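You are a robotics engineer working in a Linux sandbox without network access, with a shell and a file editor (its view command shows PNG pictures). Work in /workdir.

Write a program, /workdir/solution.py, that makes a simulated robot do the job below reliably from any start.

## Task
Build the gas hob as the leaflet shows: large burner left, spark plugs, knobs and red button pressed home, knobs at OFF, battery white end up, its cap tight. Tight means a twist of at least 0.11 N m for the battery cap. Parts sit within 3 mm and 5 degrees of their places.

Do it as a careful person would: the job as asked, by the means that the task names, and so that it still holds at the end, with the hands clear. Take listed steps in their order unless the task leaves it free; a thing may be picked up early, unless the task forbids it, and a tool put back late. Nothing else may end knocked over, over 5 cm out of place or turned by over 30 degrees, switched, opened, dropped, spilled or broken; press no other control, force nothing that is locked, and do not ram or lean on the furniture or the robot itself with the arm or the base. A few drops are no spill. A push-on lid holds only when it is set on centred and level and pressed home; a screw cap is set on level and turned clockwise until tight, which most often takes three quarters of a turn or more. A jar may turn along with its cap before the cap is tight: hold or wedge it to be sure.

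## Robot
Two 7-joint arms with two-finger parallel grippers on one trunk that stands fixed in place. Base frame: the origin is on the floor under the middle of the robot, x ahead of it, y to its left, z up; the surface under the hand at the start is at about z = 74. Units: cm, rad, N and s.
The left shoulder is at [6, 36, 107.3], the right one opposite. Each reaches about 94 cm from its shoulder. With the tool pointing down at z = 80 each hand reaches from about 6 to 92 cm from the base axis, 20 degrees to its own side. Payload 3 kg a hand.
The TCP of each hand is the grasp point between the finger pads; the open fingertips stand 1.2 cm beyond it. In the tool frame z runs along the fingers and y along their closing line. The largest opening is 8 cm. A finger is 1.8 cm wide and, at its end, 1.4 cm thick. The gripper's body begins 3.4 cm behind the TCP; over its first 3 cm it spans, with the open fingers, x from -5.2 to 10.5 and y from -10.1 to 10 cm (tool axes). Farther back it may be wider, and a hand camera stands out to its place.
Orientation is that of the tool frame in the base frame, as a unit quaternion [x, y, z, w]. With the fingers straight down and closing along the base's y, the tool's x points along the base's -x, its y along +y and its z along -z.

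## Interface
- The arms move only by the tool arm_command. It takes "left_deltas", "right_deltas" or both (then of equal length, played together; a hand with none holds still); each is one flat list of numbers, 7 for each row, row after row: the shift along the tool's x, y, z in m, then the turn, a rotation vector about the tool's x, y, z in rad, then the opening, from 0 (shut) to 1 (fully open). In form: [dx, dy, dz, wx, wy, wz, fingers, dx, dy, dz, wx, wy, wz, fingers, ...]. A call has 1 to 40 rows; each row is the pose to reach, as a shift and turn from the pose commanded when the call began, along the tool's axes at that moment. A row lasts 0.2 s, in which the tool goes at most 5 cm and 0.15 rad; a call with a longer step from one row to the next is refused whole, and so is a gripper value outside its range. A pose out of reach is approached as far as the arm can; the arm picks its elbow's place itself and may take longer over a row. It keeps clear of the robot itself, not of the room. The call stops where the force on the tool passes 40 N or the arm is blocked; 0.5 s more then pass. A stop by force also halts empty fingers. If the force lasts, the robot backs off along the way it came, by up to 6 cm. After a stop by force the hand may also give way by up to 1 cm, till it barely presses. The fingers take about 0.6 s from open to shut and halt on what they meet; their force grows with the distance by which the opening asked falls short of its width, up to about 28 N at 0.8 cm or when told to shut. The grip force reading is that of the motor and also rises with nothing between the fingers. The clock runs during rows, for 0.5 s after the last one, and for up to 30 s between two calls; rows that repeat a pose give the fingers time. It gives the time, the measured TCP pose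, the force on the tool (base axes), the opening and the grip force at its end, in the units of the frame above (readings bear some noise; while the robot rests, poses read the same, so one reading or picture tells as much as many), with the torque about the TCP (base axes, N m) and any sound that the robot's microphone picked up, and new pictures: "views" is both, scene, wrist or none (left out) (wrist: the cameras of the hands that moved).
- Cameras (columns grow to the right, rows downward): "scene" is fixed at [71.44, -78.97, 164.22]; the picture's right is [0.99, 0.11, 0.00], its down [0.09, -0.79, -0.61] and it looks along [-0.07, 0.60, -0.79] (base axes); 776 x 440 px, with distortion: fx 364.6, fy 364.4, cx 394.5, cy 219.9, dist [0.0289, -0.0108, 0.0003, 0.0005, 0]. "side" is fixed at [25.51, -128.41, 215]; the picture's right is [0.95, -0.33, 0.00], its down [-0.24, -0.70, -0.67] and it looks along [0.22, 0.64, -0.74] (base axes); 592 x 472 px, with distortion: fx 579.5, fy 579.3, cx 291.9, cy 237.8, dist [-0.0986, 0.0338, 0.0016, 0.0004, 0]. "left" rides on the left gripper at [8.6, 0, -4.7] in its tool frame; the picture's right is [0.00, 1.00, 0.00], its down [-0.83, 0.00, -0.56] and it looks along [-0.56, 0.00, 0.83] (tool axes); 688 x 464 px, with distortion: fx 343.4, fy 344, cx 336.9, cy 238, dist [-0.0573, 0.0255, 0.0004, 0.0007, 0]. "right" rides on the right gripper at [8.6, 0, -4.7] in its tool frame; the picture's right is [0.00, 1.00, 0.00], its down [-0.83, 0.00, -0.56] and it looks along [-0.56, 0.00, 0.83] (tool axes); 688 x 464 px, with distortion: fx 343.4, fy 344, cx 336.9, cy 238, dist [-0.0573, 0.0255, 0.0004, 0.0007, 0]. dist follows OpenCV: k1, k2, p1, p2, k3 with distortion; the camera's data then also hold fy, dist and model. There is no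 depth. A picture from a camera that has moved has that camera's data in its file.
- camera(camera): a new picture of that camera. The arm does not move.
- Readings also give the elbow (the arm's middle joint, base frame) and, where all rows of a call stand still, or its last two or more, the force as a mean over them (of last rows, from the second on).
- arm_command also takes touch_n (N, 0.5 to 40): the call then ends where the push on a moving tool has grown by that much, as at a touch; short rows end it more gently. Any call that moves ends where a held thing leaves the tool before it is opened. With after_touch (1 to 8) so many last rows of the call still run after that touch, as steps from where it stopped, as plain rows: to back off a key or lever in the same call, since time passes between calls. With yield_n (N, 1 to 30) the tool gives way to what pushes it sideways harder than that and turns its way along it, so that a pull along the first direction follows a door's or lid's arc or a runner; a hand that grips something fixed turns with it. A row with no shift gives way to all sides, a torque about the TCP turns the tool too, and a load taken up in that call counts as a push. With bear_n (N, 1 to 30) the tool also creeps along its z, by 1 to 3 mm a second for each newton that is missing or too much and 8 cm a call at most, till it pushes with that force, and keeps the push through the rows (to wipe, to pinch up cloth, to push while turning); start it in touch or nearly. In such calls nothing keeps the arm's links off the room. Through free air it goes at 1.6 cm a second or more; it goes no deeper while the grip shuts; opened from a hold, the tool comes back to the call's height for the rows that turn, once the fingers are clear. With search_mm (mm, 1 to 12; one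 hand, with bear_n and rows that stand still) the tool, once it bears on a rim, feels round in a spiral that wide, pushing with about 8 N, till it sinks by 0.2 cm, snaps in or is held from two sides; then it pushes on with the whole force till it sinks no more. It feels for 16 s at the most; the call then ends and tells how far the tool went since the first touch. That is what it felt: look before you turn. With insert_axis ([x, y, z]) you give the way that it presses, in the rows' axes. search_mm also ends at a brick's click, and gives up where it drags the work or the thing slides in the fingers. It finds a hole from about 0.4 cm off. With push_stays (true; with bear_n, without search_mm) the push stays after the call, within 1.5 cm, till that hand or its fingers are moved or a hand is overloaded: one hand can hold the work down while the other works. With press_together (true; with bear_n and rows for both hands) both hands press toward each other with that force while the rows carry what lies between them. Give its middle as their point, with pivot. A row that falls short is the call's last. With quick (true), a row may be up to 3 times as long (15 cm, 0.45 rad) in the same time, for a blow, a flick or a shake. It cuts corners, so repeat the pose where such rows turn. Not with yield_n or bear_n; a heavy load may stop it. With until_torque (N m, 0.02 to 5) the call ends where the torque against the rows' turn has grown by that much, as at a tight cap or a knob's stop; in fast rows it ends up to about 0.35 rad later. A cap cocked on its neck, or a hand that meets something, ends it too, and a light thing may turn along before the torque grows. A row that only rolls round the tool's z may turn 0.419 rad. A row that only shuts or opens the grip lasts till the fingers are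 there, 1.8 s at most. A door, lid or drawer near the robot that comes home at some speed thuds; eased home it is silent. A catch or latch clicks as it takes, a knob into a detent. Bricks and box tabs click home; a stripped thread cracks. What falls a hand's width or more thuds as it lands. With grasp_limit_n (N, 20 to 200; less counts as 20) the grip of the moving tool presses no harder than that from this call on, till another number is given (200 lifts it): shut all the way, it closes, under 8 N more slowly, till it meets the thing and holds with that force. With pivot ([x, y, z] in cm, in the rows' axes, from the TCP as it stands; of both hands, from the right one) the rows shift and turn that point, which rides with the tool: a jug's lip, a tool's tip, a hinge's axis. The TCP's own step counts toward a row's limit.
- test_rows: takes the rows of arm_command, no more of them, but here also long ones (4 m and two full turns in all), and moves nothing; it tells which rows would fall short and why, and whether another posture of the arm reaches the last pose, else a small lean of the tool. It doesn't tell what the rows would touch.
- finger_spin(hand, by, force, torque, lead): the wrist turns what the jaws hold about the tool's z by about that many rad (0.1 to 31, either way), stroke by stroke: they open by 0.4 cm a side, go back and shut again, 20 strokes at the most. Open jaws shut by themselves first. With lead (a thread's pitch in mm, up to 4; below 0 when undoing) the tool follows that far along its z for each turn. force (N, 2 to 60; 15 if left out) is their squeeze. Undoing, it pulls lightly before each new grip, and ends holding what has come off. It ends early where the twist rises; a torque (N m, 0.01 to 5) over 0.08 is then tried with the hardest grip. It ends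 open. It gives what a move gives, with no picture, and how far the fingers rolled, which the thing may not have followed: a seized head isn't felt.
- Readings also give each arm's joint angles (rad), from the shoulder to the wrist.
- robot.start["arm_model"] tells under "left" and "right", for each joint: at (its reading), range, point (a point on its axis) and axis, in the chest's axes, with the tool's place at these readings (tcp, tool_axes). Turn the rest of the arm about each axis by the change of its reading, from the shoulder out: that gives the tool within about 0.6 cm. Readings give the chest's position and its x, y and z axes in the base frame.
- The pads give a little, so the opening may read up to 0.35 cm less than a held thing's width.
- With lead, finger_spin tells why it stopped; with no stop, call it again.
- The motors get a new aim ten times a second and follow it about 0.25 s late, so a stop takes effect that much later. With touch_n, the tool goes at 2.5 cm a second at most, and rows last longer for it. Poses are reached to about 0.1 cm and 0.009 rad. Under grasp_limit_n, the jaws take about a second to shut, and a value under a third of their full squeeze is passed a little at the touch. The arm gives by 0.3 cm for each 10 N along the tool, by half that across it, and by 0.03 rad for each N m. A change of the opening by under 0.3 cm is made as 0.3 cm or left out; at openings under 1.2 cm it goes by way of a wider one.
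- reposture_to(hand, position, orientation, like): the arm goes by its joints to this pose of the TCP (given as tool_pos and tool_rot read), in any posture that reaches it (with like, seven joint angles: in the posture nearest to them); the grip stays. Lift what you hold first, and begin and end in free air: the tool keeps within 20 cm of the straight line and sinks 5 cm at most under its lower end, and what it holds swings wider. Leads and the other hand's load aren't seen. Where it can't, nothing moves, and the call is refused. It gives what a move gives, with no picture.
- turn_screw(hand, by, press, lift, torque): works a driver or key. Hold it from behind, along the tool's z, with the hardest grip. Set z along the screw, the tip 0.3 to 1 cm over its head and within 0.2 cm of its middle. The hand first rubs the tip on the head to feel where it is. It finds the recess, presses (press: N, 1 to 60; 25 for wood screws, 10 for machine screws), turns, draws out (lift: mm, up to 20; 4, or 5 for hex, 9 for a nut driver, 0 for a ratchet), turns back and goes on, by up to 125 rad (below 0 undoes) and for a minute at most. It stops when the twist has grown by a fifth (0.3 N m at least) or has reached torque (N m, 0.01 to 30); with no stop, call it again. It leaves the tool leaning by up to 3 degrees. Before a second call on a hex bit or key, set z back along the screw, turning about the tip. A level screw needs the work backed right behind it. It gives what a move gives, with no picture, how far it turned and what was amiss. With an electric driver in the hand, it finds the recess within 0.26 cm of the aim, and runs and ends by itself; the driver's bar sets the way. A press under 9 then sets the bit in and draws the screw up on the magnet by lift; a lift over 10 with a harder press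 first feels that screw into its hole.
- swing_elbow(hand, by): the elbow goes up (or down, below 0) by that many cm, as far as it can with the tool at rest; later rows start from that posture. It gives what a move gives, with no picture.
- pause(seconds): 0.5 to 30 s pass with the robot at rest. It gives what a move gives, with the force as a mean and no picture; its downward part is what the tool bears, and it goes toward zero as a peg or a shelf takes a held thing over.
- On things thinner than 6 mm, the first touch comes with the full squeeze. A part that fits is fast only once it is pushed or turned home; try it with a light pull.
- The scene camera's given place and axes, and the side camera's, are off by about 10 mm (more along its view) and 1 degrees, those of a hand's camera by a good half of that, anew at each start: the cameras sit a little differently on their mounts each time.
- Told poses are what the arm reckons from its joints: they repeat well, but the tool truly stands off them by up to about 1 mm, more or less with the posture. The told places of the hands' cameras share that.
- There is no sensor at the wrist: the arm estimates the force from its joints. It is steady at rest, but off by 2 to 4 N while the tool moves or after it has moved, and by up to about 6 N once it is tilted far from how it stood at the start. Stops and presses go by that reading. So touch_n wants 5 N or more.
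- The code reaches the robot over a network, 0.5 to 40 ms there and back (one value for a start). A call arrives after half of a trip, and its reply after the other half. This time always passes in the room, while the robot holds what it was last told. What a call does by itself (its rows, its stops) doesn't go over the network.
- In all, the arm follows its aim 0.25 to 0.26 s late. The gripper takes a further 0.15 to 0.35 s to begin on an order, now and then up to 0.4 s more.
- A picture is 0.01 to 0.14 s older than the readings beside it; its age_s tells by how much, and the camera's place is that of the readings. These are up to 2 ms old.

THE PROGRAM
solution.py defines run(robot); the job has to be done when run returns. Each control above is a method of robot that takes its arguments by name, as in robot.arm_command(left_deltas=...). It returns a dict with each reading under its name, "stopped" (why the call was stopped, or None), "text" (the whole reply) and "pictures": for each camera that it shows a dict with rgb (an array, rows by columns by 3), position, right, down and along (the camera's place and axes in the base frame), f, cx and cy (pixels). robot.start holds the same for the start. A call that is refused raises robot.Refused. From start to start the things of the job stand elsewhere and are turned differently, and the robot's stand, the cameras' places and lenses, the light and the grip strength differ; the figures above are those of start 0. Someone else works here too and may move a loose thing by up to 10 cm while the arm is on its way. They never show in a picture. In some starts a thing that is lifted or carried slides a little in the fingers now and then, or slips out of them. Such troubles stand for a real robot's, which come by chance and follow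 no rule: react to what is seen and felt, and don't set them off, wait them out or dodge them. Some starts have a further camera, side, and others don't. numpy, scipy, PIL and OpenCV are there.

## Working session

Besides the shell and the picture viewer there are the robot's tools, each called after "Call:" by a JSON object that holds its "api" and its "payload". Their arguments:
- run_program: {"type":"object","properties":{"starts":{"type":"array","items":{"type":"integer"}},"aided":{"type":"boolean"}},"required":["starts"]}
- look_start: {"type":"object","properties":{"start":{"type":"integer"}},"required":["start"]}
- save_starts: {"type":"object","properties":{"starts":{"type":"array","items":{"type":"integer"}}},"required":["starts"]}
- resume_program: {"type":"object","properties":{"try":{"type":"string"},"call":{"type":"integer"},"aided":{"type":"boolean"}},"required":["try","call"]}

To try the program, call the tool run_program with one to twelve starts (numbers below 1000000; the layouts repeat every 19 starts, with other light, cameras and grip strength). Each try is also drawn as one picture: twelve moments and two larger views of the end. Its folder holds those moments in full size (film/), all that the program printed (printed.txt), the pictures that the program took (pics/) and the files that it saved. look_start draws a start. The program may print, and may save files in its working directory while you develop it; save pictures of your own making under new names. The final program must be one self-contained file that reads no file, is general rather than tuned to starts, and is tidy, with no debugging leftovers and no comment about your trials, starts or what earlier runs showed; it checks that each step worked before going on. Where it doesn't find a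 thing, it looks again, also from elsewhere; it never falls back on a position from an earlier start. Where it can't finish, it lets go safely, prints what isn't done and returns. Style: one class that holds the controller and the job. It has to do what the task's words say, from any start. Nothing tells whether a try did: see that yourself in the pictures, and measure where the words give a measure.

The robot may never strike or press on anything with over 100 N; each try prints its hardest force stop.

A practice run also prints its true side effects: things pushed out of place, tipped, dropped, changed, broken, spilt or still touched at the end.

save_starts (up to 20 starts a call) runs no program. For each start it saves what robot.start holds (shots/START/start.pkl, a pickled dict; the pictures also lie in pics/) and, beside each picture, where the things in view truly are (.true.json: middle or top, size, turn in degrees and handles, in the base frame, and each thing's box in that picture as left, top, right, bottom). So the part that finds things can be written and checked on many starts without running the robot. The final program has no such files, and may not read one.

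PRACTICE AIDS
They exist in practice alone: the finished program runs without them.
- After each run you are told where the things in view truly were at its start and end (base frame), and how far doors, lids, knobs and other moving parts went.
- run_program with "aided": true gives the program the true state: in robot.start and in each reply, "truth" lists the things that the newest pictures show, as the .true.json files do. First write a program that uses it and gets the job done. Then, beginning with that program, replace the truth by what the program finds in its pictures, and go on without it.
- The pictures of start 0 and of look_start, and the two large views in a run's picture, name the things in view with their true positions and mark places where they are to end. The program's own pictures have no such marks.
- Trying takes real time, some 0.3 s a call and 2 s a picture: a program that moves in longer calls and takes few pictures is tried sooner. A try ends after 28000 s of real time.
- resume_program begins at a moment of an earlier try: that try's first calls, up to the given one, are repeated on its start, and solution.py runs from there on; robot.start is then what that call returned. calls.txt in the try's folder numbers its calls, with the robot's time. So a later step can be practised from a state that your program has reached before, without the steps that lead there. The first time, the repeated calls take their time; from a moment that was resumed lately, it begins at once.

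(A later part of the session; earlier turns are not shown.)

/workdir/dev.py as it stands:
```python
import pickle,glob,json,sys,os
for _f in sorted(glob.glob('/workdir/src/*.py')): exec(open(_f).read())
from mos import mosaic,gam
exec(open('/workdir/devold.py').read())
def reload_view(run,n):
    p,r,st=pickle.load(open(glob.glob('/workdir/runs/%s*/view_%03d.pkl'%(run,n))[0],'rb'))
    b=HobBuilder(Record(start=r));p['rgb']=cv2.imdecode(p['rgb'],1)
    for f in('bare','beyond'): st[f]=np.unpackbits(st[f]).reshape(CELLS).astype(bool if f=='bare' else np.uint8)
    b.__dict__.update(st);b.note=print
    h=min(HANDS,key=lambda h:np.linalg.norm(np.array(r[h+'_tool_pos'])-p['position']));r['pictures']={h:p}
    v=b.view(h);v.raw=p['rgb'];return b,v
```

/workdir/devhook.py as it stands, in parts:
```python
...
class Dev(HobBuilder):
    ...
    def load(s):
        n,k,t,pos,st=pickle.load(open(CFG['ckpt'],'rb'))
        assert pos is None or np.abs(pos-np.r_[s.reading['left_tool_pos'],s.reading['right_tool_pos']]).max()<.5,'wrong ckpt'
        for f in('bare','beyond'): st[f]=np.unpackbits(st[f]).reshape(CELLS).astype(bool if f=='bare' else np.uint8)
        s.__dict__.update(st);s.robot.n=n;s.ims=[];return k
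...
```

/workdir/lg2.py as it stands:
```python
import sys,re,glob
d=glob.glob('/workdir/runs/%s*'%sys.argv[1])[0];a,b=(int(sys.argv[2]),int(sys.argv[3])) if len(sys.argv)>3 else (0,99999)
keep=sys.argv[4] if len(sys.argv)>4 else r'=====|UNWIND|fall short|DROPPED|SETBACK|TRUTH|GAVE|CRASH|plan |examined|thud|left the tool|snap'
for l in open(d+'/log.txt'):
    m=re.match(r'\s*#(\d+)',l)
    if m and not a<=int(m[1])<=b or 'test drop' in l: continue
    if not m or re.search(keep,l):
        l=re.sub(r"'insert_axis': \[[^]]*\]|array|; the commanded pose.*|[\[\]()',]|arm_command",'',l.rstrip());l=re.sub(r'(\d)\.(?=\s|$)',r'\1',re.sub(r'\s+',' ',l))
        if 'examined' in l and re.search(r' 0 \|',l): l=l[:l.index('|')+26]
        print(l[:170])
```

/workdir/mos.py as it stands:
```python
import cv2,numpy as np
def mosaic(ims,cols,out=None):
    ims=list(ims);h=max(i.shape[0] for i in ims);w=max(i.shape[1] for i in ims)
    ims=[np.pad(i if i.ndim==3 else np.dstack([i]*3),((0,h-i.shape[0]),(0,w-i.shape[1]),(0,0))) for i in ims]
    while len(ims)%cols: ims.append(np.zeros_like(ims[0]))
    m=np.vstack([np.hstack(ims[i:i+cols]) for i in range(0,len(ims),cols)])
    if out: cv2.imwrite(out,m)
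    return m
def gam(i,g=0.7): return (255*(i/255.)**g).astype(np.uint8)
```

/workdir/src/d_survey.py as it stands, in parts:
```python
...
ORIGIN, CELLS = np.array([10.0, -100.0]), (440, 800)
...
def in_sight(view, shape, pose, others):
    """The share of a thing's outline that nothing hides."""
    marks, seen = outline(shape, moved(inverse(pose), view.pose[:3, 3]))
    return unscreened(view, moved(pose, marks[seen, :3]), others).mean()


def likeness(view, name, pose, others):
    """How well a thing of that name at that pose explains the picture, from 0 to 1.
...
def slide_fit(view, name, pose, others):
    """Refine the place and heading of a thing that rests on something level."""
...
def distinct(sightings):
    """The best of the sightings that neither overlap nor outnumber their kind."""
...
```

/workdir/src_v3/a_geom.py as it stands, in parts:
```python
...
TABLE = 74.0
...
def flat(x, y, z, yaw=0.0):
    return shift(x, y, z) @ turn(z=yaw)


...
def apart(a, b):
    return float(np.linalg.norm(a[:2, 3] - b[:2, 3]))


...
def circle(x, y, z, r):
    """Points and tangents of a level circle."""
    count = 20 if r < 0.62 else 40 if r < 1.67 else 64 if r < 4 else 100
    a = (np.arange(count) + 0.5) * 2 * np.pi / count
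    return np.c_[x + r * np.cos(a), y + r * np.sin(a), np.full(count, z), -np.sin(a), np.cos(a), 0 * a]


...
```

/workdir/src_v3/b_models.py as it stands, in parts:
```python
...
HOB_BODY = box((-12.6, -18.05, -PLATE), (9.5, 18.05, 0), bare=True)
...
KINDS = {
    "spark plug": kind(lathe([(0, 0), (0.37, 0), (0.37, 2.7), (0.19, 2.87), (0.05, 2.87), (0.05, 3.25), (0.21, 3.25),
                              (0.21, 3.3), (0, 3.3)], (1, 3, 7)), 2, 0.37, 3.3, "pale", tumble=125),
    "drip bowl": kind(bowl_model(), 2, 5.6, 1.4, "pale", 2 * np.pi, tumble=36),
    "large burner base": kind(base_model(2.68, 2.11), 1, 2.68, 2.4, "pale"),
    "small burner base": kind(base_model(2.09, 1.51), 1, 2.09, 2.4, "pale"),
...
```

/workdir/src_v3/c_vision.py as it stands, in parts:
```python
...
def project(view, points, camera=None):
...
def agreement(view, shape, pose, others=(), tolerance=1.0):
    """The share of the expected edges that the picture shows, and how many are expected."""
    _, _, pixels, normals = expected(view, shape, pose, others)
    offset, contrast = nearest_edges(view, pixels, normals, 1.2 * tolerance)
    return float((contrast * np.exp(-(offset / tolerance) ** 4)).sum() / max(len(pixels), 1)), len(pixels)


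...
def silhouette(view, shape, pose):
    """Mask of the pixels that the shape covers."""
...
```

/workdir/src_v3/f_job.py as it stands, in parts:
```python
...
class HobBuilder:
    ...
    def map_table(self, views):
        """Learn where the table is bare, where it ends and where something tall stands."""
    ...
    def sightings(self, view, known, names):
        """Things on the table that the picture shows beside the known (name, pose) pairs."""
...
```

View /workdir/v/b.png

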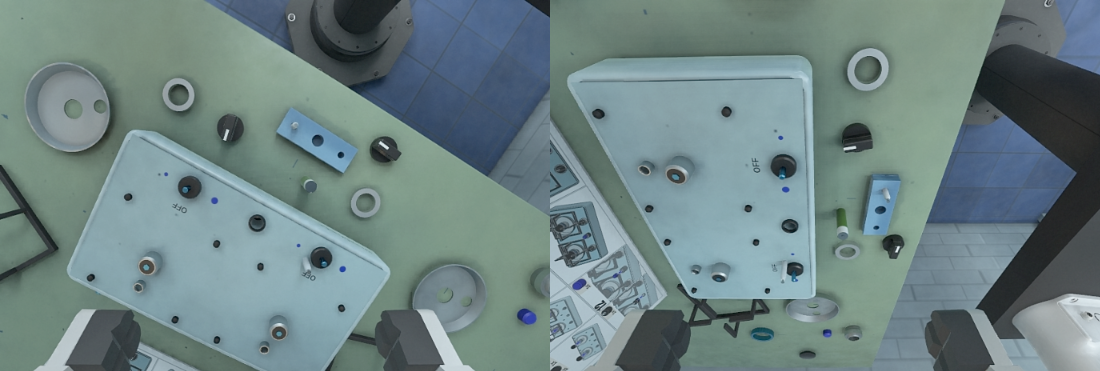

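```bash
cd /workdir && cat t_sur.py; sed -n 520,994p src/f_job.py
```

```text
from dev import *
import time
cal=pickle.load(open('cal9.pkl','rb'))
N={'knob bezel':'bezel','hob knob':'knob','igniter battery':'battery'}
ims=[]
for s in [int(a) for a in sys.argv[1:]] or STARTS:
    t0=time.time();D=data(s);H=cal[s,'right'][1]
    tab={h:table_shade(mount(D[h,'sur3'],cal[s,h][0]),H) for h in HANDS}
    V=[mount(v,cal[s,h][0]) for (h,tag),v in D.items() if tag[:3]!='cal']
    bare=np.zeros(CELLS,bool)
    for v in V: v.tints=tints_of(v,tab[v.hand]);bare|=bare_cells(v,74)
    blocked=cv2.morphologyEx((~bare).astype(np.uint8),cv2.MORPH_OPEN,np.ones((53,53)))
    ims.append(cv2.resize((bare*120+blocked*255).astype(np.uint8)[::-1,::-1],None,fx=.6,fy=.6))
    known=[]
    for v in V:
        px=np.stack(np.meshgrid(np.arange(688),np.arange(464)),-1)
        reg=(grown(blocked,2)[cell_of(at_height(v,px,74))]==0).reshape(464,688)
        m=reg&(v.tints!=0)&(v.clear>0)
        ex=silhouette(v,HOB_BODY,H)|silhouette(v,HOB,H)
        for sc,n,P in distinct(known): ex|=silhouette(v,KINDS[n].shape,P)*(sc>.87)
        m&=grown(ex,4)==0
        known+=things_in(v,m,74,[(HOB_BODY,H)],[n for n in KINDS if n!='spark plug'])
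    out=[];known=distinct(known)
    for t in truth(s):
        n=N.get(t['name'],t['name'])
        if n not in KINDS or n=='spark plug':continue
        c=[(np.linalg.norm(P[:2,3]-t['centre'][:2]),P) for sc,k,P in known if k==n]
        d,P=min(c,key=lambda e:e[0]) if c else (99,None)
        e=wrap(heading(P)-(t['yaw']+90)*DEG,KINDS[n].period)/DEG if c and KINDS[n].period else 0
        if d>.3 or abs(e)>4:out.append((n,round(float(d),2),round(e)))
    cnt={n:sum(k==n for _,k,_ in known)-KINDS[n].count for n in KINDS if n!='spark plug'}
    print(s,round(time.time()-t0),'s',out,{n:c for n,c in cnt.items() if c},[(n,round(float(sc),2)) for sc,n,P in known if sc<.85])
mosaic(ims,3,'v/a.png')
                found.append(best_of(scan(plumb, poses[4][:3, 3], 0.6, [(shape, pose) for pose in poses])))
            for _, start in found:
                merit, score, pose = fitted(DOWN @ start, (0.1, 0.08, 0.1, 0.01, 0.1, 0.05), (4, 3, 2, 1.5, 1.2))
                fits.append((merit - 0.05, score, pose))
        _, score, pose = best_of(fits)
        self.note("held", 0.0, score, (pose - held.pose)[:3, 3].round(2), (rotvec(pose @ inverse(held.pose)) / DEG).round(1))
        self.show(view, held.name, view.tool @ pose, ())
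        if score < 0.48:
            raise Setback(f"the {held.name} does not lie in the fingers as it should")
        held.pose = pose

    def track_hob(self, view):
        """How well the hob shows in this picture, and its pose there."""
        others = self.screens()[1:]
        if self.held:
            others.append((KINDS[self.held.name].shape, view.tool @ self.held.pose))
        pose = fit_pose([view], HOB, self.hob, (0.1, 0.1, 0.01, 0, 0, 0.003), others, (6, 4, 2.5, 1.5, 1.2))
        score = agreement(view, HOB, pose, others, 1.5)[0]
        self.note("hob", score, (pose - self.hob)[:3, 3].round(2), (heading(pose) - heading(self.hob)) / DEG)
        return score, pose

    # ------------------------------------------------------------ planning

    def maps_at(self, name, pose, *without):
        """Height maps with a tight, a fair and a wide margin around a part's place."""
        hollow = None if name in ("drip bowl", "pan support") or lean(pose) > 0.1 else (pose, KINDS[name].radius + 0.35)
        return [self.height_map(margin, without, hollow) for margin in MARGINS]

    def cheapest(self, hand, hold, poses, maps):
        """The least (cost, pose) for the hand at a part in one of the poses; what was tried in vain costs more."""
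        fingers, best = finger_skin(hold.ready, hold.width), (np.inf, None)
        strains = [(strain(hand, pose @ hold.pose), pose) for pose in poses]
        for cost, pose in sorted(strains, key=lambda entry: entry[0]):
            if cost >= best[0]:
                break
            tool = pose @ hold.pose
            cost += 8 * abs(tool[2, 1]) + max(strain(hand, shift(z=9) @ tool) - 9, 0)
            cost += (0.3 if hold.fixed or hold.cost >= LAST_RESORT else 2) * awkwardness(hand, tool)
            cost += sum(1.5 for other in self.tried if apart(other, tool) < 2 and angle_between(other, tool) < 35 * DEG)
            for heights, room, penalty in zip(maps, (0.15, 0.4, 0.8), (np.inf, 1.5, 0.5)):
                if (headroom(heights, tool, fingers) < 0.02 or headroom(heights, tool, BODY_SKIN) < room
                        or headroom(heights, shift(*wrist_of(hand, tool)), WRIST_SKIN) < room):
                    cost += penalty
                    break
            if cost < best[0]:
                best = cost, pose
        return best

    def takings(self, thing, source, wanted):
        """Each (cost, hand, hold, turn of the source) by which a thing can be taken, for the holds that are wanted."""
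        maps = self.maps_at(thing.name, source, thing)
        for hold in sorted(HOLDS[thing.name] + grabs(thing.name, source), key=lambda hold: hold.cost):
            for hand in HANDS:
                if wanted(hold):
                    poses = [source] if hold.fixed else variants(thing.name, source)
                    cost, start = self.cheapest(hand, hold, poses, maps)
                    if start is not None:
                        yield cost + hold.cost, hand, hold, start

    def plan(self, thing, goal, source=None, rough=False):
        """The best hand, hold and turns for taking a thing to a goal, or None."""
        maps, best = self.maps_at(thing.name, goal, thing), Record(cost=9.0 + 5 * (lean(thing.pose) > 0.5))

        def wanted(hold):
            return hold.cost < best.cost and (rough or not hold.rough) and lean(hold.pose @ DOWN) < 54 * DEG

        for taking, hand, hold, start in self.takings(thing, thing.pose if source is None else source, wanted):
            if taking < best.cost:
                setting, end = self.cheapest(hand, hold, variants(thing.name, goal), maps)
                if taking + setting < best.cost:
                    best = Record(cost=taking + setting, thing=thing, hand=hand, hold=hold, source=start, goal=end)
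        return best if hasattr(best, "hand") else None

    def free_spots(self, name, *near):
        """Upright poses on bare table, those with much room and near the given poses first; then some on the hob."""
        heights = self.height_map(0)
        free = (heights < TABLE + 0.1) & (grown(self.beyond, 16) == 0)
        room = (cv2.distanceTransform(free.astype(np.uint8), cv2.DIST_L2, 5) * CELL - KINDS[name].radius)[::8, ::8]
        points = cell_points(TABLE)[::8, ::8]
        costs = np.mean([np.linalg.norm(points - pose[:3, 3], axis=-1) for pose in near], axis=0)
        costs -= 2 * np.minimum(room, 9)
        costs[room < (4.5 if KINDS[name].slender else 1.5)] = np.inf
        spots = []
        while len(spots) < 8 and costs.min() < np.inf:
            point = points[np.unravel_index(costs.argmin(), costs.shape)]
            costs[np.linalg.norm(points - point, axis=-1) < 8] = np.inf
            spots.append(shift(*point))
        return spots + [self.hob @ shift(-11, y, 0) for y in (14.5, -14.5, 4.2, -4.2) if KINDS[name].slender]

    def relay(self, thing, goal):
        """A plan that takes a thing to a spot from which it can reach the goal, or None."""
        for spot in self.free_spots(thing.name, thing.pose, goal):
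            for yaw in np.arange(0, KINDS[thing.name].period or 0.1, 45 * DEG):
                plan = self.plan(thing, spot @ turn(z=yaw), rough=True)
                if plan and self.plan(thing, goal, plan.goal):
                    return plan
        return None

    def landings(self, name, options, maps, near):
        """Plans for setting a part down, the best first, from (cost, hand, hold, source) options.

        A slender part that stays lying is laid across the arm's line, from where it is best stood up.
        """
        spots, ways = self.free_spots(name, near), []
        for cost, hand, hold, source in options:
            for more, attitude in let_downs(name, hold)[:8]:
                fits = moved(attitude @ hold.pose, BODY_SKIN)[:, 2].min() > 0.15
                ways += [(cost + more + 0.5 * k, hand, hold, source, attitude, spot) for k, spot in enumerate(spots)
                         if (fits if spot[2, 3] == TABLE else lean(attitude) < 0.1)]
        for cost, hand, hold, source, attitude, spot in sorted(ways, key=lambda way: way[0])[:5000]:
            poses = [spot @ turn(z=yaw * DEG) @ attitude for yaw in range(0, 360, 30)]
            if KINDS[name].slender and lean(attitude) > 1:
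                across = turn(z=bearing(hand, spot) - HANDS[hand] * np.pi / 2)[:3, 0]
                poses = [pose for pose in poses if pose[:3, 2] @ across > 0.75]
            setting, goal = self.cheapest(hand, hold, poses, maps)
            if setting < 4:
                yield Record(cost=cost, hand=hand, hold=hold, source=source, goal=goal)

    def righting(self, thing, goal=None):
        """A plan that sets a fallen or cornered part down as nearly upright as can be, in the open; or None.

        A slender one goes by preference to a place from which it can be taken to the goal.
        """
        maps, plans = [self.height_map(margin, [thing]) for margin in MARGINS], []
        for dearest in (LAST_RESORT, np.inf):
            options = self.takings(thing, thing.pose, lambda hold: hold.cost < dearest)
            for plan in itertools.islice(self.landings(thing.name, options, maps, thing.pose), 150):
                plan.thing = thing
                if goal is None or not KINDS[thing.name].slender:
                    return plan
                if not any(apart(plan.goal, other.goal) < 2 and plan.hand == other.hand for other in plans):
                    plans.append(plan)
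                    if self.plan(thing, goal, plan.goal):
                        return plan
            if plans:
                return plans[0]
        return None

    def pushing(self, thing):
        """A plan that pushes a part from where no hold reaches it toward more open ground, or None."""
        name, maps = thing.name, [self.height_map(margin, [thing]) for margin in MARGINS]
        points, options = moved(thing.pose, SKINS[name][::7]), []
        level = (np.abs(self.height_map(0, [thing]) - points[:, 2].min()) < 0.45) & (grown(self.beyond, 20) == 0)
        room = cv2.distanceTransform(level.astype(np.uint8), cv2.DIST_L2, 5) * CELL
        for way in [turn(z=yaw * DEG)[:3, 0] for yaw in range(0, 360, 15)]:
            rooms = [room[cell_of(points + length * way)].min() for length in np.arange(0, 14)]
            lengths = list(itertools.takewhile(lambda length: rooms[length] >= min(rooms[0], 0.5), range(2, 14)))
            options += [(min(rooms[length], 6) - 0.15 * length, length, way) for length in lengths[::2]
                        if rooms[length] > rooms[0] + 0.4]
        for _, length, way in sorted(options, key=lambda option: -option[0])[:60]:
            path = [shift(*gone * way) @ thing.pose for gone in np.linspace(0, length, length + 1)]
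            for hold, hand in itertools.product(shoves(name, thing.pose, way), HANDS):
                if all(self.cheapest(hand, hold, [pose], maps)[0] < 4 for pose in path):
                    return Record(thing=thing, hand=hand, hold=hold, source=path[0], goal=path[-1])
        return None

    def clearing(self, thing):
        """A plan that takes the nearest loose part out of a thing's way, or None."""
        neighbours = [(apart(other.pose, thing.pose) - KINDS[other.name].radius, other) for other in self.others(thing)
                      if other.name in HOLDS and not other.fitted]
        for gap, other in sorted(neighbours, key=lambda entry: entry[0]):
            if gap < 12 and (gap < 6 or KINDS[other.name].height > 4):
                spots = [spot for spot in self.free_spots(other.name, other.pose)
                         if apart(spot, thing.pose) > 12 + KINDS[other.name].radius]
                plan = first(self.plan(other, spot, rough=True) for spot in spots) or self.righting(other)
                if plan:
                    return plan
        return None

    # ------------------------------------------------------------ taking and setting down

    def take(self, plan):
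        hand, thing, hold = plan.hand, plan.thing, plan.hold
        self.note("plan", thing.name, hand, plan.cost, *[(stance(hand, p @ hold.pose) * [1, 1, 1, 57.3, 57.3, 57.3]).round(0) for p in (plan.source, plan.goal)])
        self.openings[hand], before = hold.ready, thing.pose
        self.tried.append(plan.source @ hold.pose)
        if not self.close_look(self.look(hand, shift(z=9) @ plan.source @ hold.pose), thing):
            self.forget(thing, doubted=True)
            raise Setback(f"the {thing.name} is not where it was")
        if angle_between(before, thing.pose) > 10 * DEG:
            raise Setback(f"the {thing.name} has turned")
        source = thing.pose @ inverse(before) @ plan.source
        grasp = source @ hold.pose
        clear = moved(source, SKINS[thing.name])[:, 2].max() - moved(grasp, finger_skin(hold.ready))[:, 2].min() + 0.6
        self.move(hand, shift(z=clear + 1) @ grasp, shift(z=clear) @ grasp)
        self.settle(hand, shift(z=clear) @ grasp)
        if not self.descend(hand, grasp):
            self.forget(thing)
            raise Setback(f"the hand met something at the {thing.name}")
        self.settle(hand, grasp)
        self.set_opening(hand, hold.grip)
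        opening = self.reading[f"{hand}_opening"]
        self.note("gripped", opening, (self.tool(hand) - grasp)[:3, 3].round(2), self.reading[f"{hand}_ft_force"])
        if not (0.3 < opening < hold.ready - 0.3 if hold.fixed else abs(opening - hold.width + 0.1) < 0.4):
            self.forget(thing, doubted=True)
            self.set_opening(hand, hold.ready)
            raise Setback(f"the {thing.name} was missed")
        pose = inverse(self.tool(hand)) @ source
        pose[1, 3] = inverse(hold.pose)[1, 3]
        self.things = self.others(thing)
        self.tried.pop()
        self.held = Record(name=thing.name, hand=hand, hold=hold, pose=pose)
        self.move(hand, shift(z=2) @ grasp, pace=1.0)

    def push(self, plan):
        """Push a part along with the shut fingers."""
        hand, start, end = plan.hand, plan.source @ plan.hold.pose, plan.goal @ plan.hold.pose
        self.note("plan push", plan.thing.name, hand, *[(stance(hand, p) * [1, 1, 1, 57.3, 57.3, 57.3]).round(0) for p in (start, end)])
        self.openings[hand] = 0.0
        self.tried.append(start)
        self.travel(hand, shift(z=6) @ start)
        self.settle(hand, shift(z=6) @ start)
        if self.descend(hand, start):
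            self.move(hand, end, pace=0.5, touch_n=12)
        self.move(hand, shift(z=7) @ self.tool(hand), pace=2)
        self.forget(plan.thing)

    def reachable_turn(self, goal):
        """The goal, turned if need be so that the hand has room there with the part as it now lies; or None."""
        held = self.held
        hold = altered(held.hold, pose=inverse(held.pose))
        if angle_between(hold.pose, held.hold.pose) < 3 * DEG:
            return goal
        return self.cheapest(held.hand, hold, variants(held.name, goal), self.maps_at(held.name, goal))[1]

    def line_up(self, goal, above):
        """Bring the held part just over its goal; that goal as the hand's camera shows it."""
        hand, hob = self.held.hand, self.hob
        for attempt in range(5):
            view = self.look(hand, shift(z=above + 1.0) @ hob @ inverse(self.hob) @ goal @ inverse(self.held.pose))
            self.track_held(view)
            score, hob = self.track_hob(view)
            if score < 0.38 and attempt == 0:
                if self.follow_hob():
                    raise Setback("the hob has been shifted")
                continue
            goal = self.reachable_turn(goal)
            if goal is None:
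                raise Setback(f"the {self.held.name} has slid too far in the fingers")
            seen = hob @ inverse(self.hob) @ goal
            tool = seen @ inverse(self.held.pose)
            if apart(tool, view.tool) < 0.5 and angle_between(tool, view.tool) < 4 * DEG:
                self.command(hand, [shift(z=above + 0.6) @ tool, shift(z=above + 0.2) @ tool])
                self.settle(hand, shift(z=above + 0.2) @ tool)
                return seen
        raise Setback(f"the {self.held.name} could not be lined up")

    def gap(self, goal):
        """How far the held part is above its goal."""
        return (self.tool(self.held.hand) @ self.held.pose - goal)[2, 3]

    def lower(self, goal):
        """Lower the held part until it rests."""
        hand, self.snapped = self.held.hand, False
        self.move(hand, shift(z=-0.15) @ goal @ inverse(self.held.pose), pace=0.25, touch_n=10)
        self.note("lowered", (self.tool(hand) @ self.held.pose - goal)[:3, 3].round(2), self.reading[f"{hand}_ft_force"])
        if self.gap(goal) > 0.12:
            self.bear(hand, 7)
            self.note("borne", (self.tool(hand) @ self.held.pose - goal)[:3, 3].round(2), self.reading[f"{hand}_ft_force"])

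    def let_go(self, pose):
        """Open the fingers on a part that rests at the pose and draw back; the thing and a picture of it."""
        held = self.held
        self.ease(held.hand)
        self.held, thing = None, Record(name=held.name, pose=pose, fitted=False)
        self.things.append(thing)
        self.set_opening(held.hand, held.hold.ready)
        tool = self.tool(held.hand)
        self.note("opened", (tool @ held.pose - pose)[:3, 3].round(2), self.reading[f"{held.hand}_ft_force"])
        self.move(held.hand, shift(z=2) @ tool, shift(z=8) @ tool, pace=2.5, views="wrist")
        return thing, self.view(held.hand)

    def set_down(self, spot):
        """Put the held part down by feel."""
        held = self.held
        self.travel(held.hand, shift(z=1.2) @ spot @ inverse(held.pose))
        self.settle(held.hand, shift(z=1.2) @ spot @ inverse(held.pose))
        self.lower(spot)
        thing, view = self.let_go(spot)
        if held.hold.rough or lean(spot) > 3 * DEG or not self.close_look(view, thing):
            self.forget(thing)

    def put_aside(self):
        """Set the held part down on the nearest spot that will do."""
        held, maps = self.held, [self.height_map(margin) for margin in MARGINS]
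        options = [(0, held.hand, altered(held.hold, pose=inverse(held.pose)), None)]
        plan = first(self.landings(held.name, options, maps, self.tool(held.hand)))
        if plan is None:
            raise Setback(f"there is no room to put the {held.name} down")
        self.set_down(plan.goal)

    # ------------------------------------------------------------ fitting the parts

    def seat_part(self, step, goal):
        """Bring the held part home, a pressed one until it snaps in; where it then sits."""
        hand, pressing = self.held.hand, step.way == "press"
        for _ in range(3):
            seat = self.line_up(goal, step.above - LEFT_TO_GO[step.way])
            self.lower(seat)
            if pressing:
                self.bear(hand, 12, 20, 26, 30)
                self.note("pressed", (self.tool(hand) @ self.held.pose - seat)[:3, 3].round(2), self.reading[f"{hand}_ft_force"])
            if not self.snapped and (pressing or self.gap(seat) > 0.2):
                self.bear(hand, 28 if pressing else 8, search_mm=3)
                self.note("searched", (self.tool(hand) @ self.held.pose - seat)[:3, 3].round(2), self.reading[f"{hand}_ft_force"])
            down = self.gap(seat) < 0.25
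            self.ease(hand)
            if self.snapped if pressing else down:
                self.centre(seat)
                return seat
        self.tried.append(self.tool(hand))
        raise Setback(f"the {step.name} does not go onto its seat")

    def centre(self, seat):
        """Draw the held part back toward the middle of its seat where feeling for it has taken it aside."""
        hand = self.held.hand
        aside = (self.tool(hand) @ self.held.pose - seat)[:2, 3]
        if np.hypot(*aside) > 0.15 and not self.snapped:
            self.command(hand, [shift(*-0.7 * aside) @ self.tool(hand)] * 2)
            self.note("centred", (self.tool(hand) @ self.held.pose - seat)[:3, 3].round(2), self.reading[f"{hand}_ft_force"])

    def start_thread(self, seat):
        """Turn the held cap onto its thread."""
        hand, axis = self.held.hand, shift(*seat[:3, 3])
        turns = [axis @ turn(z=-angle) @ inverse(axis) @ self.tool(hand) for angle in np.arange(0.1, 0.85, 0.1)]
        self.command(hand, turns, bear_n=5)

    def tighten(self, hand, seat):
        """Turn the cap clockwise, stroke by stroke, until it keeps resisting with well over the twist asked."""
        grip, middle = shift(*seat[:3, 3]) @ shift(z=1.2 + FINGERTIP), -HANDS[hand] * 40 * DEG
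        total, stops, resistances = 0.0, [], []
        self.openings[hand] = 4.2
        self.travel(hand, shift(z=2.5) @ grip @ aim(middle + 1.2))
        while total < 34:
            start = shift(z=max(0.3 - total / 60, 0)) @ grip @ aim(middle + 1.2)
            self.move(hand, start)
            self.settle(hand, start)
            self.set_opening(hand, 0)
            if abs(self.reading[f"{hand}_opening"] - 2.9) > 0.3:
                self.set_opening(hand, 4.2)
                raise Setback("the battery cap is not on its neck")
            slack, before = self.reading[f"{hand}_moment"][2], stance(hand, self.tool(hand))[3]
            turns = [self.tool(hand) @ turn(z=angle) for angle in np.arange(0.12, 2.41, 0.12)]
            stops.append(not self.command(hand, turns, until_torque=0.33))
            if stops[-1]:
                self.command(hand, [self.tool(hand) @ turn(z=angle) for angle in (0.04, 0.08, 0.12, 0.12, 0.12)])
            total += before - stance(hand, self.tool(hand))[3]
            resistances.append(self.reading[f"{hand}_moment"][2] - slack)
            self.note("stroke", total, resistances[-1], self.reading[f"{hand}_ft_force"])
            self.set_opening(hand, 4.2)
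            if sum(stops[-3:]) == 3 or total > 20 and np.mean(resistances[-4:]) > 0.18:
                self.move(hand, shift(z=3) @ self.tool(hand), shift(z=8) @ grip @ aim(middle), views="wrist")
                return self.view(hand)
        raise Setback("the battery cap does not come tight")

    def misfit(self, views, thing, seat):
        """How well a part near its seat shows in the pictures, and its pose counted from the seat."""
        others, sort, fits = self.screens(thing), KINDS[thing.name], []
        seen = self.track_hob(views[0])[1] @ inverse(self.hob) @ seat
        for yaw in (0, -14, 14, -30, 30) if sort.period else (0,):
            pose = fit_pose(views, sort.shape, seen @ turn(z=yaw * DEG), (0.1, 0.1, 0.1, 0.03, 0.03, 0.1), others, WIDE)
            fits.append((np.mean([agreement(view, sort.shape, pose, others, 1.5)[0] for view in views]), pose))
        score, pose = best_of(fits)
        error = inverse(seen) @ pose
        self.note("check", score, error[:3, 3].round(2), (rotvec(error) / DEG).round(1))
        self.show(views[-1], thing.name, pose, others)
        return score, error

    def sits_right(self, view, thing, seat):
        """Measure a part on the hob, in doubt from a second side too; True if it is on its seat."""
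        score, error = self.misfit([view], thing, seat)
        if score > 0.68 and misplacement(thing.name, error) < 0.8:
            return True
        score, error = self.misfit([view, self.look_again(view, middle_of(thing.name, seat))], thing, seat)
        return score > 0.6 and misplacement(thing.name, error) < 1

    def assemble(self, step, plan):
        self.take(plan)
        seen = self.seat_part(step, plan.goal)
        if step.way == "screw":
            self.start_thread(seen)
        seat = variant_near(step.name, self.hob @ step.seat, plan.goal)
        thing, view = self.let_go(seat)
        try:
            if step.way == "screw":
                view = self.tighten(plan.hand, self.track_hob(view)[1] @ step.seat)
            thing.fitted = self.sits_right(view, thing, seat)
        finally:
            if not thing.fitted:
                self.forget(thing)
        if not thing.fitted:
            raise Setback(f"the {step.name} does not sit right")

    def rearrange(self, things, goal):
        """Move one of the things, or something in its way, so that it comes nearer to being fitted."""
        plan = (first(self.relay(thing, goal) for thing in things if lean(thing.pose) < 0.5)
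                or first(self.righting(thing, goal) for thing in things) or first(map(self.clearing, things)))
        if plan:
            self.take(plan)
            return self.set_down(plan.goal)
        plan = first(map(self.pushing, things))
        if plan:
            return self.push(plan)
        for thing in things:
            self.forget(thing, doubted=True)
        raise Setback(f"the {things[0].name} cannot be reached")

    def fit_part(self, step):
        """Do one step of the leaflet, by way of a free spot where no single hold serves."""
        for _ in range(6):
            if self.held:
                self.put_aside()
            if self.upset:
                self.follow_hob()
            self.find_lost(step.name)
            things, seat = self.loose(step.name), self.hob @ step.seat
            for thing in things:
                if step.way in ("set", "drop") and misplacement(step.name, inverse(seat) @ thing.pose) < 0.6:
                    thing.fitted = True
                    return
            goal = shift(z=LEFT_TO_GO[step.way]) @ seat
            plans = list(filter(None, (self.plan(thing, goal) for thing in things)))
            if plans:
                plan = min(plans, key=lambda plan: plan.cost + 0.01 * apart(plan.source, plan.goal))
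                return self.assemble(step, plan)
            self.rearrange(things, goal)
        raise Setback(f"the {step.name} cannot be brought to its seat")

    def persist(self, action, *arguments, attempts=10):
        """Try an action until it works; False if it never does."""
        self.tried, self.doubts = [], []
        for _ in range(attempts):
            try:
                action(*arguments)
                return True
            except (Setback, self.robot.Refused, ValueError, IndexError, cv2.error) as setback:
                print(f"Setback: {setback}")
                self.upset = True
                self.note("SETBACK", str(setback), setback)
        return False

    def withdraw(self):
        """Leave both hands empty and clear of the work."""
        if self.held:
            self.put_aside()
        for hand in sorted(HANDS, key=lambda hand: -apart(self.tool(hand), rest_pose(hand))):
            self.park(hand)

    def let_go_here(self):
        """Lower the held part until it touches something, and open the fingers."""
        hand, held = self.held.hand, self.held
        pose = self.tool(hand) @ held.pose
        self.move(hand, shift(z=TABLE - moved(pose, SKINS[held.name])[:, 2].min()) @ self.tool(hand), touch_n=8)
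        self.let_go(self.tool(hand) @ held.pose)

    def build(self):
        """Do the leaflet's steps in their order, and tell which of them could not be done."""
        left = list(STEPS)
        if self.persist(self.get_bearings):
            while left and self.persist(self.fit_part, left[0]):
                left.pop(0)
        if self.hob is not None and not self.persist(self.withdraw, attempts=3) and self.held:
            self.persist(self.let_go_here, attempts=1)
            self.persist(self.withdraw, attempts=1)
        print("Not fitted: " + ", ".join(step.name for step in left) if left else "The hob is built.")

    def note(self, *words):  # DEV
        pass  # DEV
  # DEV
    def show(self, *words):  # DEV
        pass  # DEV


def run(robot):
    HobBuilder(robot).build()
```

```bash
cd /workdir && cat devhook.py | sed -n 1,200p | cut -c1-220; python3 lg2.py 041_start63 0 41 | cut -c1-200
```

```text
import pickle,time,json,glob,os,re,sys
sys.path.insert(0,'/workdir')
from mos import mosaic,gam
np.set_printoptions(suppress=True,linewidth=200)
class Counting:
    def __init__(s,r): s.r=r;s.n=0;s.start=r.start;s.Refused=r.Refused;s.log=open('log.txt','w')
    def __getattr__(s,k):
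        def f(**a):
            s.n+=1;o=getattr(s.r,k)(**a)
            extra=[l for l in o['text'].splitlines() if not re.match(r'(left|right)(_| (?!hand would))|chest|time_s|stops so far|every row is in',l)]
            if extra: print('   #%d'%s.n,k,{x:y for x,y in a.items() if 'deltas' not in x},' | '.join(extra)[:400],file=s.log,flush=True)
            return o
        return f
def overlay(v,shape,pose,others,size=260,pad=25):
    _,_,px,nn=expected(v,shape,pose,others)
    if not len(px): return np.zeros((size,size,3),np.uint8)
    c=(px.min(0)+px.max(0))/2;half=np.ptp(px,axis=0).max()/2+pad;k=size/(2*half)
    A=np.array([[-k,0,size/2+k*c[0]],[0,-k,size/2+k*c[1]]])
    im=gam(cv2.warpAffine(np.clip(v.rgb,0,255).astype(np.uint8)[...,::-1],A,(size,size),flags=cv2.INTER_CUBIC),.7).copy()
    off,con=nearest_edges(v,px,nn,2)
    for p,o,cc in zip(px@A[:,:2].T+A[:,2],off,con):
        cv2.circle(im,(int(p[0]*16),int(p[1]*16)),12,(0,255,0) if abs(o)<1 and cc>.3 else (0,0,255),-1,cv2.LINE_AA,4)
    return im
class Dev(HobBuilder):
    ims=[]
    k=0
    def note(s,*w):
        if w[0]=='SETBACK':
            s.save(s.k)
            if not isinstance(w[2],(Setback,s.robot.Refused)): import traceback;print('CRASH',''.join(traceback.format_exception(w[2])),file=s.robot.log)
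            w=w[:2]
        print('#%d'%s.robot.n,*[round(float(x),2) if isinstance(x,(float,np.floating)) else x for x in w],file=s.robot.log,flush=True)
    def show(s,v,name,pose,others):
        im=overlay(v,KINDS[name].shape,pose,others);cv2.putText(im,'%d'%s.robot.n,(2,14),0,.5,(255,255,0));s.ims.append(im)
        cv2.imwrite('show_%03d_%d.png'%(s.robot.n,len(s.ims)),im)
    def view(s,hand):
        v=super().view(hand);p=dict(s.reading['pictures'][hand]);p['rgb']=cv2.imencode('.png',p['rgb'])[1]
        pickle.dump((p,{k:x for k,x in s.reading.items() if k!='pictures'},s.state()),open('view_%03d.pkl'%s.robot.n,'wb'));return v
    drop=False
    def truth(s,name):
        T=s.reading.get('truth') or [];T=T.get('things',[]) if isinstance(T,dict) else T
        s.note('TRUTH',[(t['centre'],t.get('yaw'),t.get('tilt')) for t in T if name.split()[-1] in t['name'] and (name.split()[0] in t['name'])])
    def examine(s,name,*a):
        r=super().examine(name,*a)
        if r: s.truth(name)
        return r
    def cross(s,hand,goal,**o):
        if not(s.drop and s.held and s.held.hand==hand and apart(goal,s.tool(hand))>6): return super().cross(hand,goal,**o)
        s.drop=False;got=[];rng=np.random.default_rng(int(s.reading['time_s']*10)+CFG.get('seed',0))
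        s.move=lambda h,*p,**k:got.extend(p) or True
        super().cross(hand,goal,**o);del s.move
        steps=route(hand,[s.tool(hand),*got],3.5);k=int(rng.integers(2,max(3,len(steps)-3)));h=s.held
        tilt=turn(y=rng.choice([0,0,.14,-.14]));steps=steps[:k]+[steps[k-1]@tilt]+[p@tilt for p in steps[k:k+2]]
        if k>25: s.command(hand,steps[:20]);steps=steps[20:];k-=20
        back,rows=inverse(s.tool(hand)),[]
        for i,p in enumerate(steps):
            c=back@p;rows+=[*c[:3,3]/100,*rotvec(c),(s.openings[hand] if i<k else h.hold.ready)/8]
        s.held=None;s.openings[hand]=h.hold.ready
        s.call('arm_command',**{hand+'_deltas':[float(x) for x in rows]},quick=True)
        s.leads[h.name]=middle_of(h.name,s.tool(hand)@h.pose);s.note('DROPPED',h.name,s.leads[h.name].round(1))
        raise Setback('test drop')
    def state(s): return {k:(np.packbits(v) if k in('bare','beyond') else v) for k,v in s.__dict__.items() if k not in('robot','reading')}
    def key(s): return '%.0f_%.0f_%.0f_%.0f'%(*s.reading['left_tool_pos'][:2],*s.reading['right_tool_pos'][:2])
    def save(s,k):
        pickle.dump((s.robot.n,k,s.reading['time_s'],np.r_[s.reading['left_tool_pos'],s.reading['right_tool_pos']],s.state()),open('ckpt_%03d.pkl'%s.robot.n,'wb'))
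    def load(s):
        n,k,t,pos,st=pickle.load(open(CFG['ckpt'],'rb'))
        assert pos is None or np.abs(pos-np.r_[s.reading['left_tool_pos'],s.reading['right_tool_pos']]).max()<.5,'wrong ckpt'
        for f in('bare','beyond'): st[f]=np.unpackbits(st[f]).reshape(CELLS).astype(bool if f=='bare' else np.uint8)
        s.__dict__.update(st);s.robot.n=n;s.ims=[];return k
CFG=json.load(open('/workdir/cfg.json'))
def run(robot):
    t0=time.time();b=Dev(Counting(robot));k0=0
    if CFG.get('early'): return exec(open('/workdir/'+CFG['early']).read(),dict(globals(),b=b,robot=robot))
    if robot.start['time_s']>1:
        if isinstance(CFG['ckpt'],list):
            P=np.r_[robot.start['left_tool_pos'],robot.start['right_tool_pos']]
            CFG['ckpt']=min(CFG['ckpt'],key=lambda f:abs(pickle.load(open(f,'rb'))[2]-robot.start['time_s'])+np.abs(pickle.load(open(f,'rb'))[3]-P).sum())
        k0=b.load();b.drop=False
    else:
        b.persist(b.get_bearings);b.note('missing',[n for n in KINDS if b.missing(n)])
    if CFG.get('script'): return exec(open('/workdir/'+CFG['script']).read(),dict(globals(),b=b))
    for k in CFG.get('steps') or range(k0,min(CFG.get('end',len(STEPS)),k0+CFG.get('count',99))):
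        b.k=k;b.save(k);b.note('=====',k,STEPS[k].name,'wall',round(time.time()-t0))
        if str(k) in CFG.get('shift',{}):
            dx,dy,w=CFG['shift'][str(k)];new=flat(b.hob[0,3]+dx,b.hob[1,3]+dy,b.hob[2,3],heading(b.hob)+w*DEG)
            for t in b.things:
                if t.fitted: t.pose=new@inverse(b.hob)@t.pose
            b.hob=new;b.note('SHIFTED')
        b.drop=k in CFG.get('drops',[]) and (k>k0 or robot.start['time_s']<1 or CFG.get('dropfirst'))
        if not b.persist(b.fit_part,STEPS[k],attempts=CFG.get('attempts',10)):
            print('GAVE UP at',k);b.note('GAVE UP',k)
            if not CFG.get('drops'): break
    b.save(k+1)
    b.persist(b.withdraw,attempts=2)
#40 ===== 0 spark plug wall 204
#40 plan spark plug left 0.45 52 1 78 -41 0 0 76 14 84 -13 0 0
```

```bash
cd /workdir && cat > t_sur2.py <<'E'
from dev import *
import time
for run in sys.argv[1:]:
    t0=time.time()
    ck=sorted(glob.glob('runs/%s*/ckpt_*.pkl'%run))[0];n0,k,t,pos,st=pickle.load(open(ck,'rb'))
    ns=sorted(int(f[-7:-4]) for f in glob.glob('runs/%s*/view_*.pkl'%run));ns=[n for n in ns if n<=n0]
    ns=ns[-12:-9]+ns[-3:]
    views=[reload_view(run,n)[1] for n in ns];b=reload_view(run,ns[-1])[0]
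    b.bare=np.zeros(CELLS,bool);b.map_table(views);b.things=[];found=[]
    for view in views:
        sure=[(name,pose) for score,name,pose in distinct(found) if score>0.87]
        found+=b.sightings(view,sure,[name for name in KINDS if name!='spark plug'])[0]
    new=distinct(found);old=[(t.name,t.pose) for t in st['things'] if t.name!='spark plug']
    print(run,round(time.time()-t0),'s; only new',[(n,round(s,2),p[:2,3].round(1)) for s,n,p in new if not any(m==n and apart(p,q)<.5 for m,q in old)],
      'only old',[(m,q[:3,3].round(1)) for m,q in old if not any(m==n and apart(p,q)<.5 for s,n,p in new)],'low',[(n,round(float(s),2)) for s,n,p in new if s<.8],'missing',[n for n in KINDS if n!='spark plug' and sum(m==n for _,m,_ in new)<KINDS[n].count],flush=True)
E
(OMP_NUM_THREADS=1 timeout 570 python3 t_sur2.py 041_start63 041_start66 041_start59 041_start60 041_start67 > o1.txt 2>&1 &) ; OMP_NUM_THREADS=1 timeout 570 python3 t_sur2.py 041_start68 041_start69 041_start70 041_start71 041_start72 > o2.txt 2>&1; cat o1.txt o2.txt
```

```text
041_start63 10 s; only new [('small burner base', np.float64(0.75), array([83.3, 34. ]))] only old [] low [('small burner base', 0.75)] missing []
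041_start66 8 s; only new [] only old [] low [] missing ['battery']
041_start59 11 s; only new [] only old [] low [] missing []
041_start60 9 s; only new [] only old [] low [] missing []
041_start68 8 s; only new [] only old [] low [('battery cap', 0.78)] missing []
041_start69 9 s; only new [] only old [] low [] missing []
041_start70 9 s; only new [] only old [] low [('red button', 0.8)] missing []
041_start71 9 s; only new [] only old [] low [('small burner base', 0.7)] missing []
041_start72 8 s; only new [] only old [] low [] missing []
```

```bash
cd /workdir && R=$(ls runs | grep -E '^0(3[5-9]|4[01])_' | sed 's/\(_start[0-9]*\).*/\1/' | sort -u); A=$(echo "$R" | awk 'NR%2==0'); B=$(echo "$R" | awk 'NR%2==1'); echo $R | wc -w; (OMP_NUM_THREADS=1 timeout 560 python3 t_sur2.py $A > o1.txt 2>&1 &) ; OMP_NUM_THREADS=1 timeout 560 python3 t_sur2.py $B > o2.txt 2>&1; sleep 15; cat o1.txt o2.txt | sort | grep -v 'only new \[\] only old \[\] low \[\] missing \[\]' | cut -c1-250; cat o1.txt o2.txt | wc -l
```

```text
30
       ~~~~~~~~~~~~~~~~~~~~~~~~~~~~~~~~~~~~~~~~~~~~^^^
       ~~~~~~~~~~~~~~~~~~~~~~~~~~~~~~~~~~~~~~~~~~~~^^^
    ck=sorted(glob.glob('runs/%s*/ckpt_*.pkl'%run))[0];n0,k,t,pos,st=pickle.load(open(ck,'rb'))
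    ck=sorted(glob.glob('runs/%s*/ckpt_*.pkl'%run))[0];n0,k,t,pos,st=pickle.load(open(ck,'rb'))
  File "/workdir/t_sur2.py", line 5, in <module>
  File "/workdir/t_sur2.py", line 5, in <module>
036_start40 7 s; only new [] only old [] low [('small burner base', 0.73)] missing []
036_start56 8 s; only new [] only old [('battery', array([ 40.9, -16.1,  74.4]))] low [] missing ['battery']
037_start44 9 s; only new [] only old [] low [('small burner base', 0.7)] missing []
037_start45 9 s; only new [] only old [] low [('small burner base', 0.71)] missing []
IndexError: list index out of range
IndexError: list index out of range
Traceback (most recent call last):
Traceback (most recent call last):
20
```

```bash
cd /workdir && R=$(ls runs | grep -E '^04[01]_' | sed 's/\(_start[0-9]*\).*/\1/' | sort -u); A=$(echo "$R" | awk 'NR%2==0'); B=$(echo "$R" | awk 'NR%2==1'); (OMP_NUM_THREADS=1 timeout 560 python3 t_sur2.py $A > o1.txt 2>&1 &) ; OMP_NUM_THREADS=1 timeout 560 python3 t_sur2.py $B > o2.txt 2>&1; sleep 10; cat o1.txt o2.txt | sort | cut -c1-250; python3 lg2.py 041_start66 0 900 'battery' | cut -c1-200 | head; ls runs/041_start66*/view_0[0-4]*; 
```

```text
040_start57 8 s; only new [] only old [] low [] missing []
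040_start58 8 s; only new [] only old [] low [('pan support', 0.79)] missing []
040_start61 9 s; only new [] only old [] low [] missing []
040_start62 10 s; only new [] only old [] low [('battery cap', 0.77)] missing []
040_start64 8 s; only new [] only old [] low [('small burner base', 0.75)] missing []
040_start65 8 s; only new [] only old [] low [] missing []
041_start59 10 s; only new [] only old [] low [] missing []
041_start60 8 s; only new [] only old [] low [] missing []
041_start63 9 s; only new [('small burner base', np.float64(0.75), array([83.3, 34. ]))] only old [] low [('small burner base', 0.75)] missing []
041_start66 7 s; only new [] only old [] low [] missing ['battery']
041_start67 9 s; only new [] only old [] low [('pan support', 0.78), ('small burner base', 0.76), ('battery cap', 0.7)] missing []
041_start68 8 s; only new [] only old [] low [('battery cap', 0.78)] missing []
041_start69 8 s; only new [] only old [] low [] missing []
041_start70 9 s; only new [] only old [] low [('red button', 0.8)] missing []
041_start71 8 s; only new [] only old [] low [('small burner base', 0.7)] missing []
041_start72 8 s; only new [] only old [] low [] missing []
041_start73 8 s; only new [] only old [] low [] missing []
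041_start75 9 s; only new [] only old [('battery', array([ 40.8, -16. ,  74.4]))] low [('block', 0.7)] missing ['battery']
#40 missing battery
#325 ===== 16 battery wall 1143
#331 examined battery 69.3 4.8 81 7 -95.51 |0.23 -96 58.9 5 78.9 0 -13 0 81 |0.28 -137 63.1 -0.2 82.3 162 -5 244 123
#339 sighted battery 0.89 45.3 7.2 74 
#343 examined battery 45.6 6.6 74.8 2.15 88.84 |0.85 89 45.3 7.2 76.5 0 94 54 217 |0.17 -187 46.1 5.5 76.1 133 -8 178 137
#343 plan battery left 0.85 45 7 79 -37 0 0 59 5 82 -1 0 0
#359 ===== 17 battery cap wall 1378
#359 plan battery cap right 0.8 52 -51 76 -15 0 0 59 5 83 44 0 0
runs/041_start66/view_002.pkl
runs/041_start66/view_004.pkl
runs/041_start66/view_006.pkl
runs/041_start66/view_008.pkl
runs/041_start66/view_010.pkl
runs/041_start66/view_012.pkl
runs/041_start66/view_014.pkl
runs/041_start66/view_016.pkl
runs/041_start66/view_018.pkl
runs/041_start66/view_020.pkl
runs/041_start66/view_024.pkl
runs/041_start66/view_026.pkl
runs/041_start66/view_028.pkl
runs/041_start66/view_030.pkl
runs/041_start66/view_032.pkl
runs/041_start66/view_034.pkl
runs/041_start66/view_036.pkl
runs/041_start66/view_038.pkl
runs/041_start66/view_040.pkl
runs/041_start66/view_042.pkl
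runs/041_start66/view_048.pkl
```

```bash
cd /workdir && cat > t_miss.py <<'E'
from dev import *
I=[]
for n in (16,18,20,36,38,40):
    b,v=reload_view('041_start66',n)
    name='battery';pose=flat(45.3,7.2,TABLE);oth=[(HOB_BODY,b.hob)]
    p=project(v,np.array([[45.3,7.2,76.5]]))[0]
    if 0<p[0]<688 and 0<p[1]<464:
        pose=slide_fit(v,name,pose,oth);s=silhouette(v,KINDS[name].shape,pose)>0
        print(n,p.round(),np.round(agreement(v,KINDS[name].shape,pose,oth),2),round(likeness(v,name,pose,oth),2),np.bincount(v.tints[s&(v.clear>0)],minlength=6),in_sight(v,KINDS[name].shape,pose,oth))
        im=gam(v.raw,.7)[...,::-1].copy();cv2.circle(im,tuple(p.astype(int).tolist()),40,(0,0,255),1);I.append(im)
mosaic(I,2,'v/a.png')
E
python3 t_miss.py
```

```text
16 [461. 227.] [  0.77 162.  ] 0.77 [ 12 265  13   0   0 200] 1.0
36 [255. 221.] [  0.84 100.  ] 0.77 [ 52 242  12   0   0 100] 1.0
```

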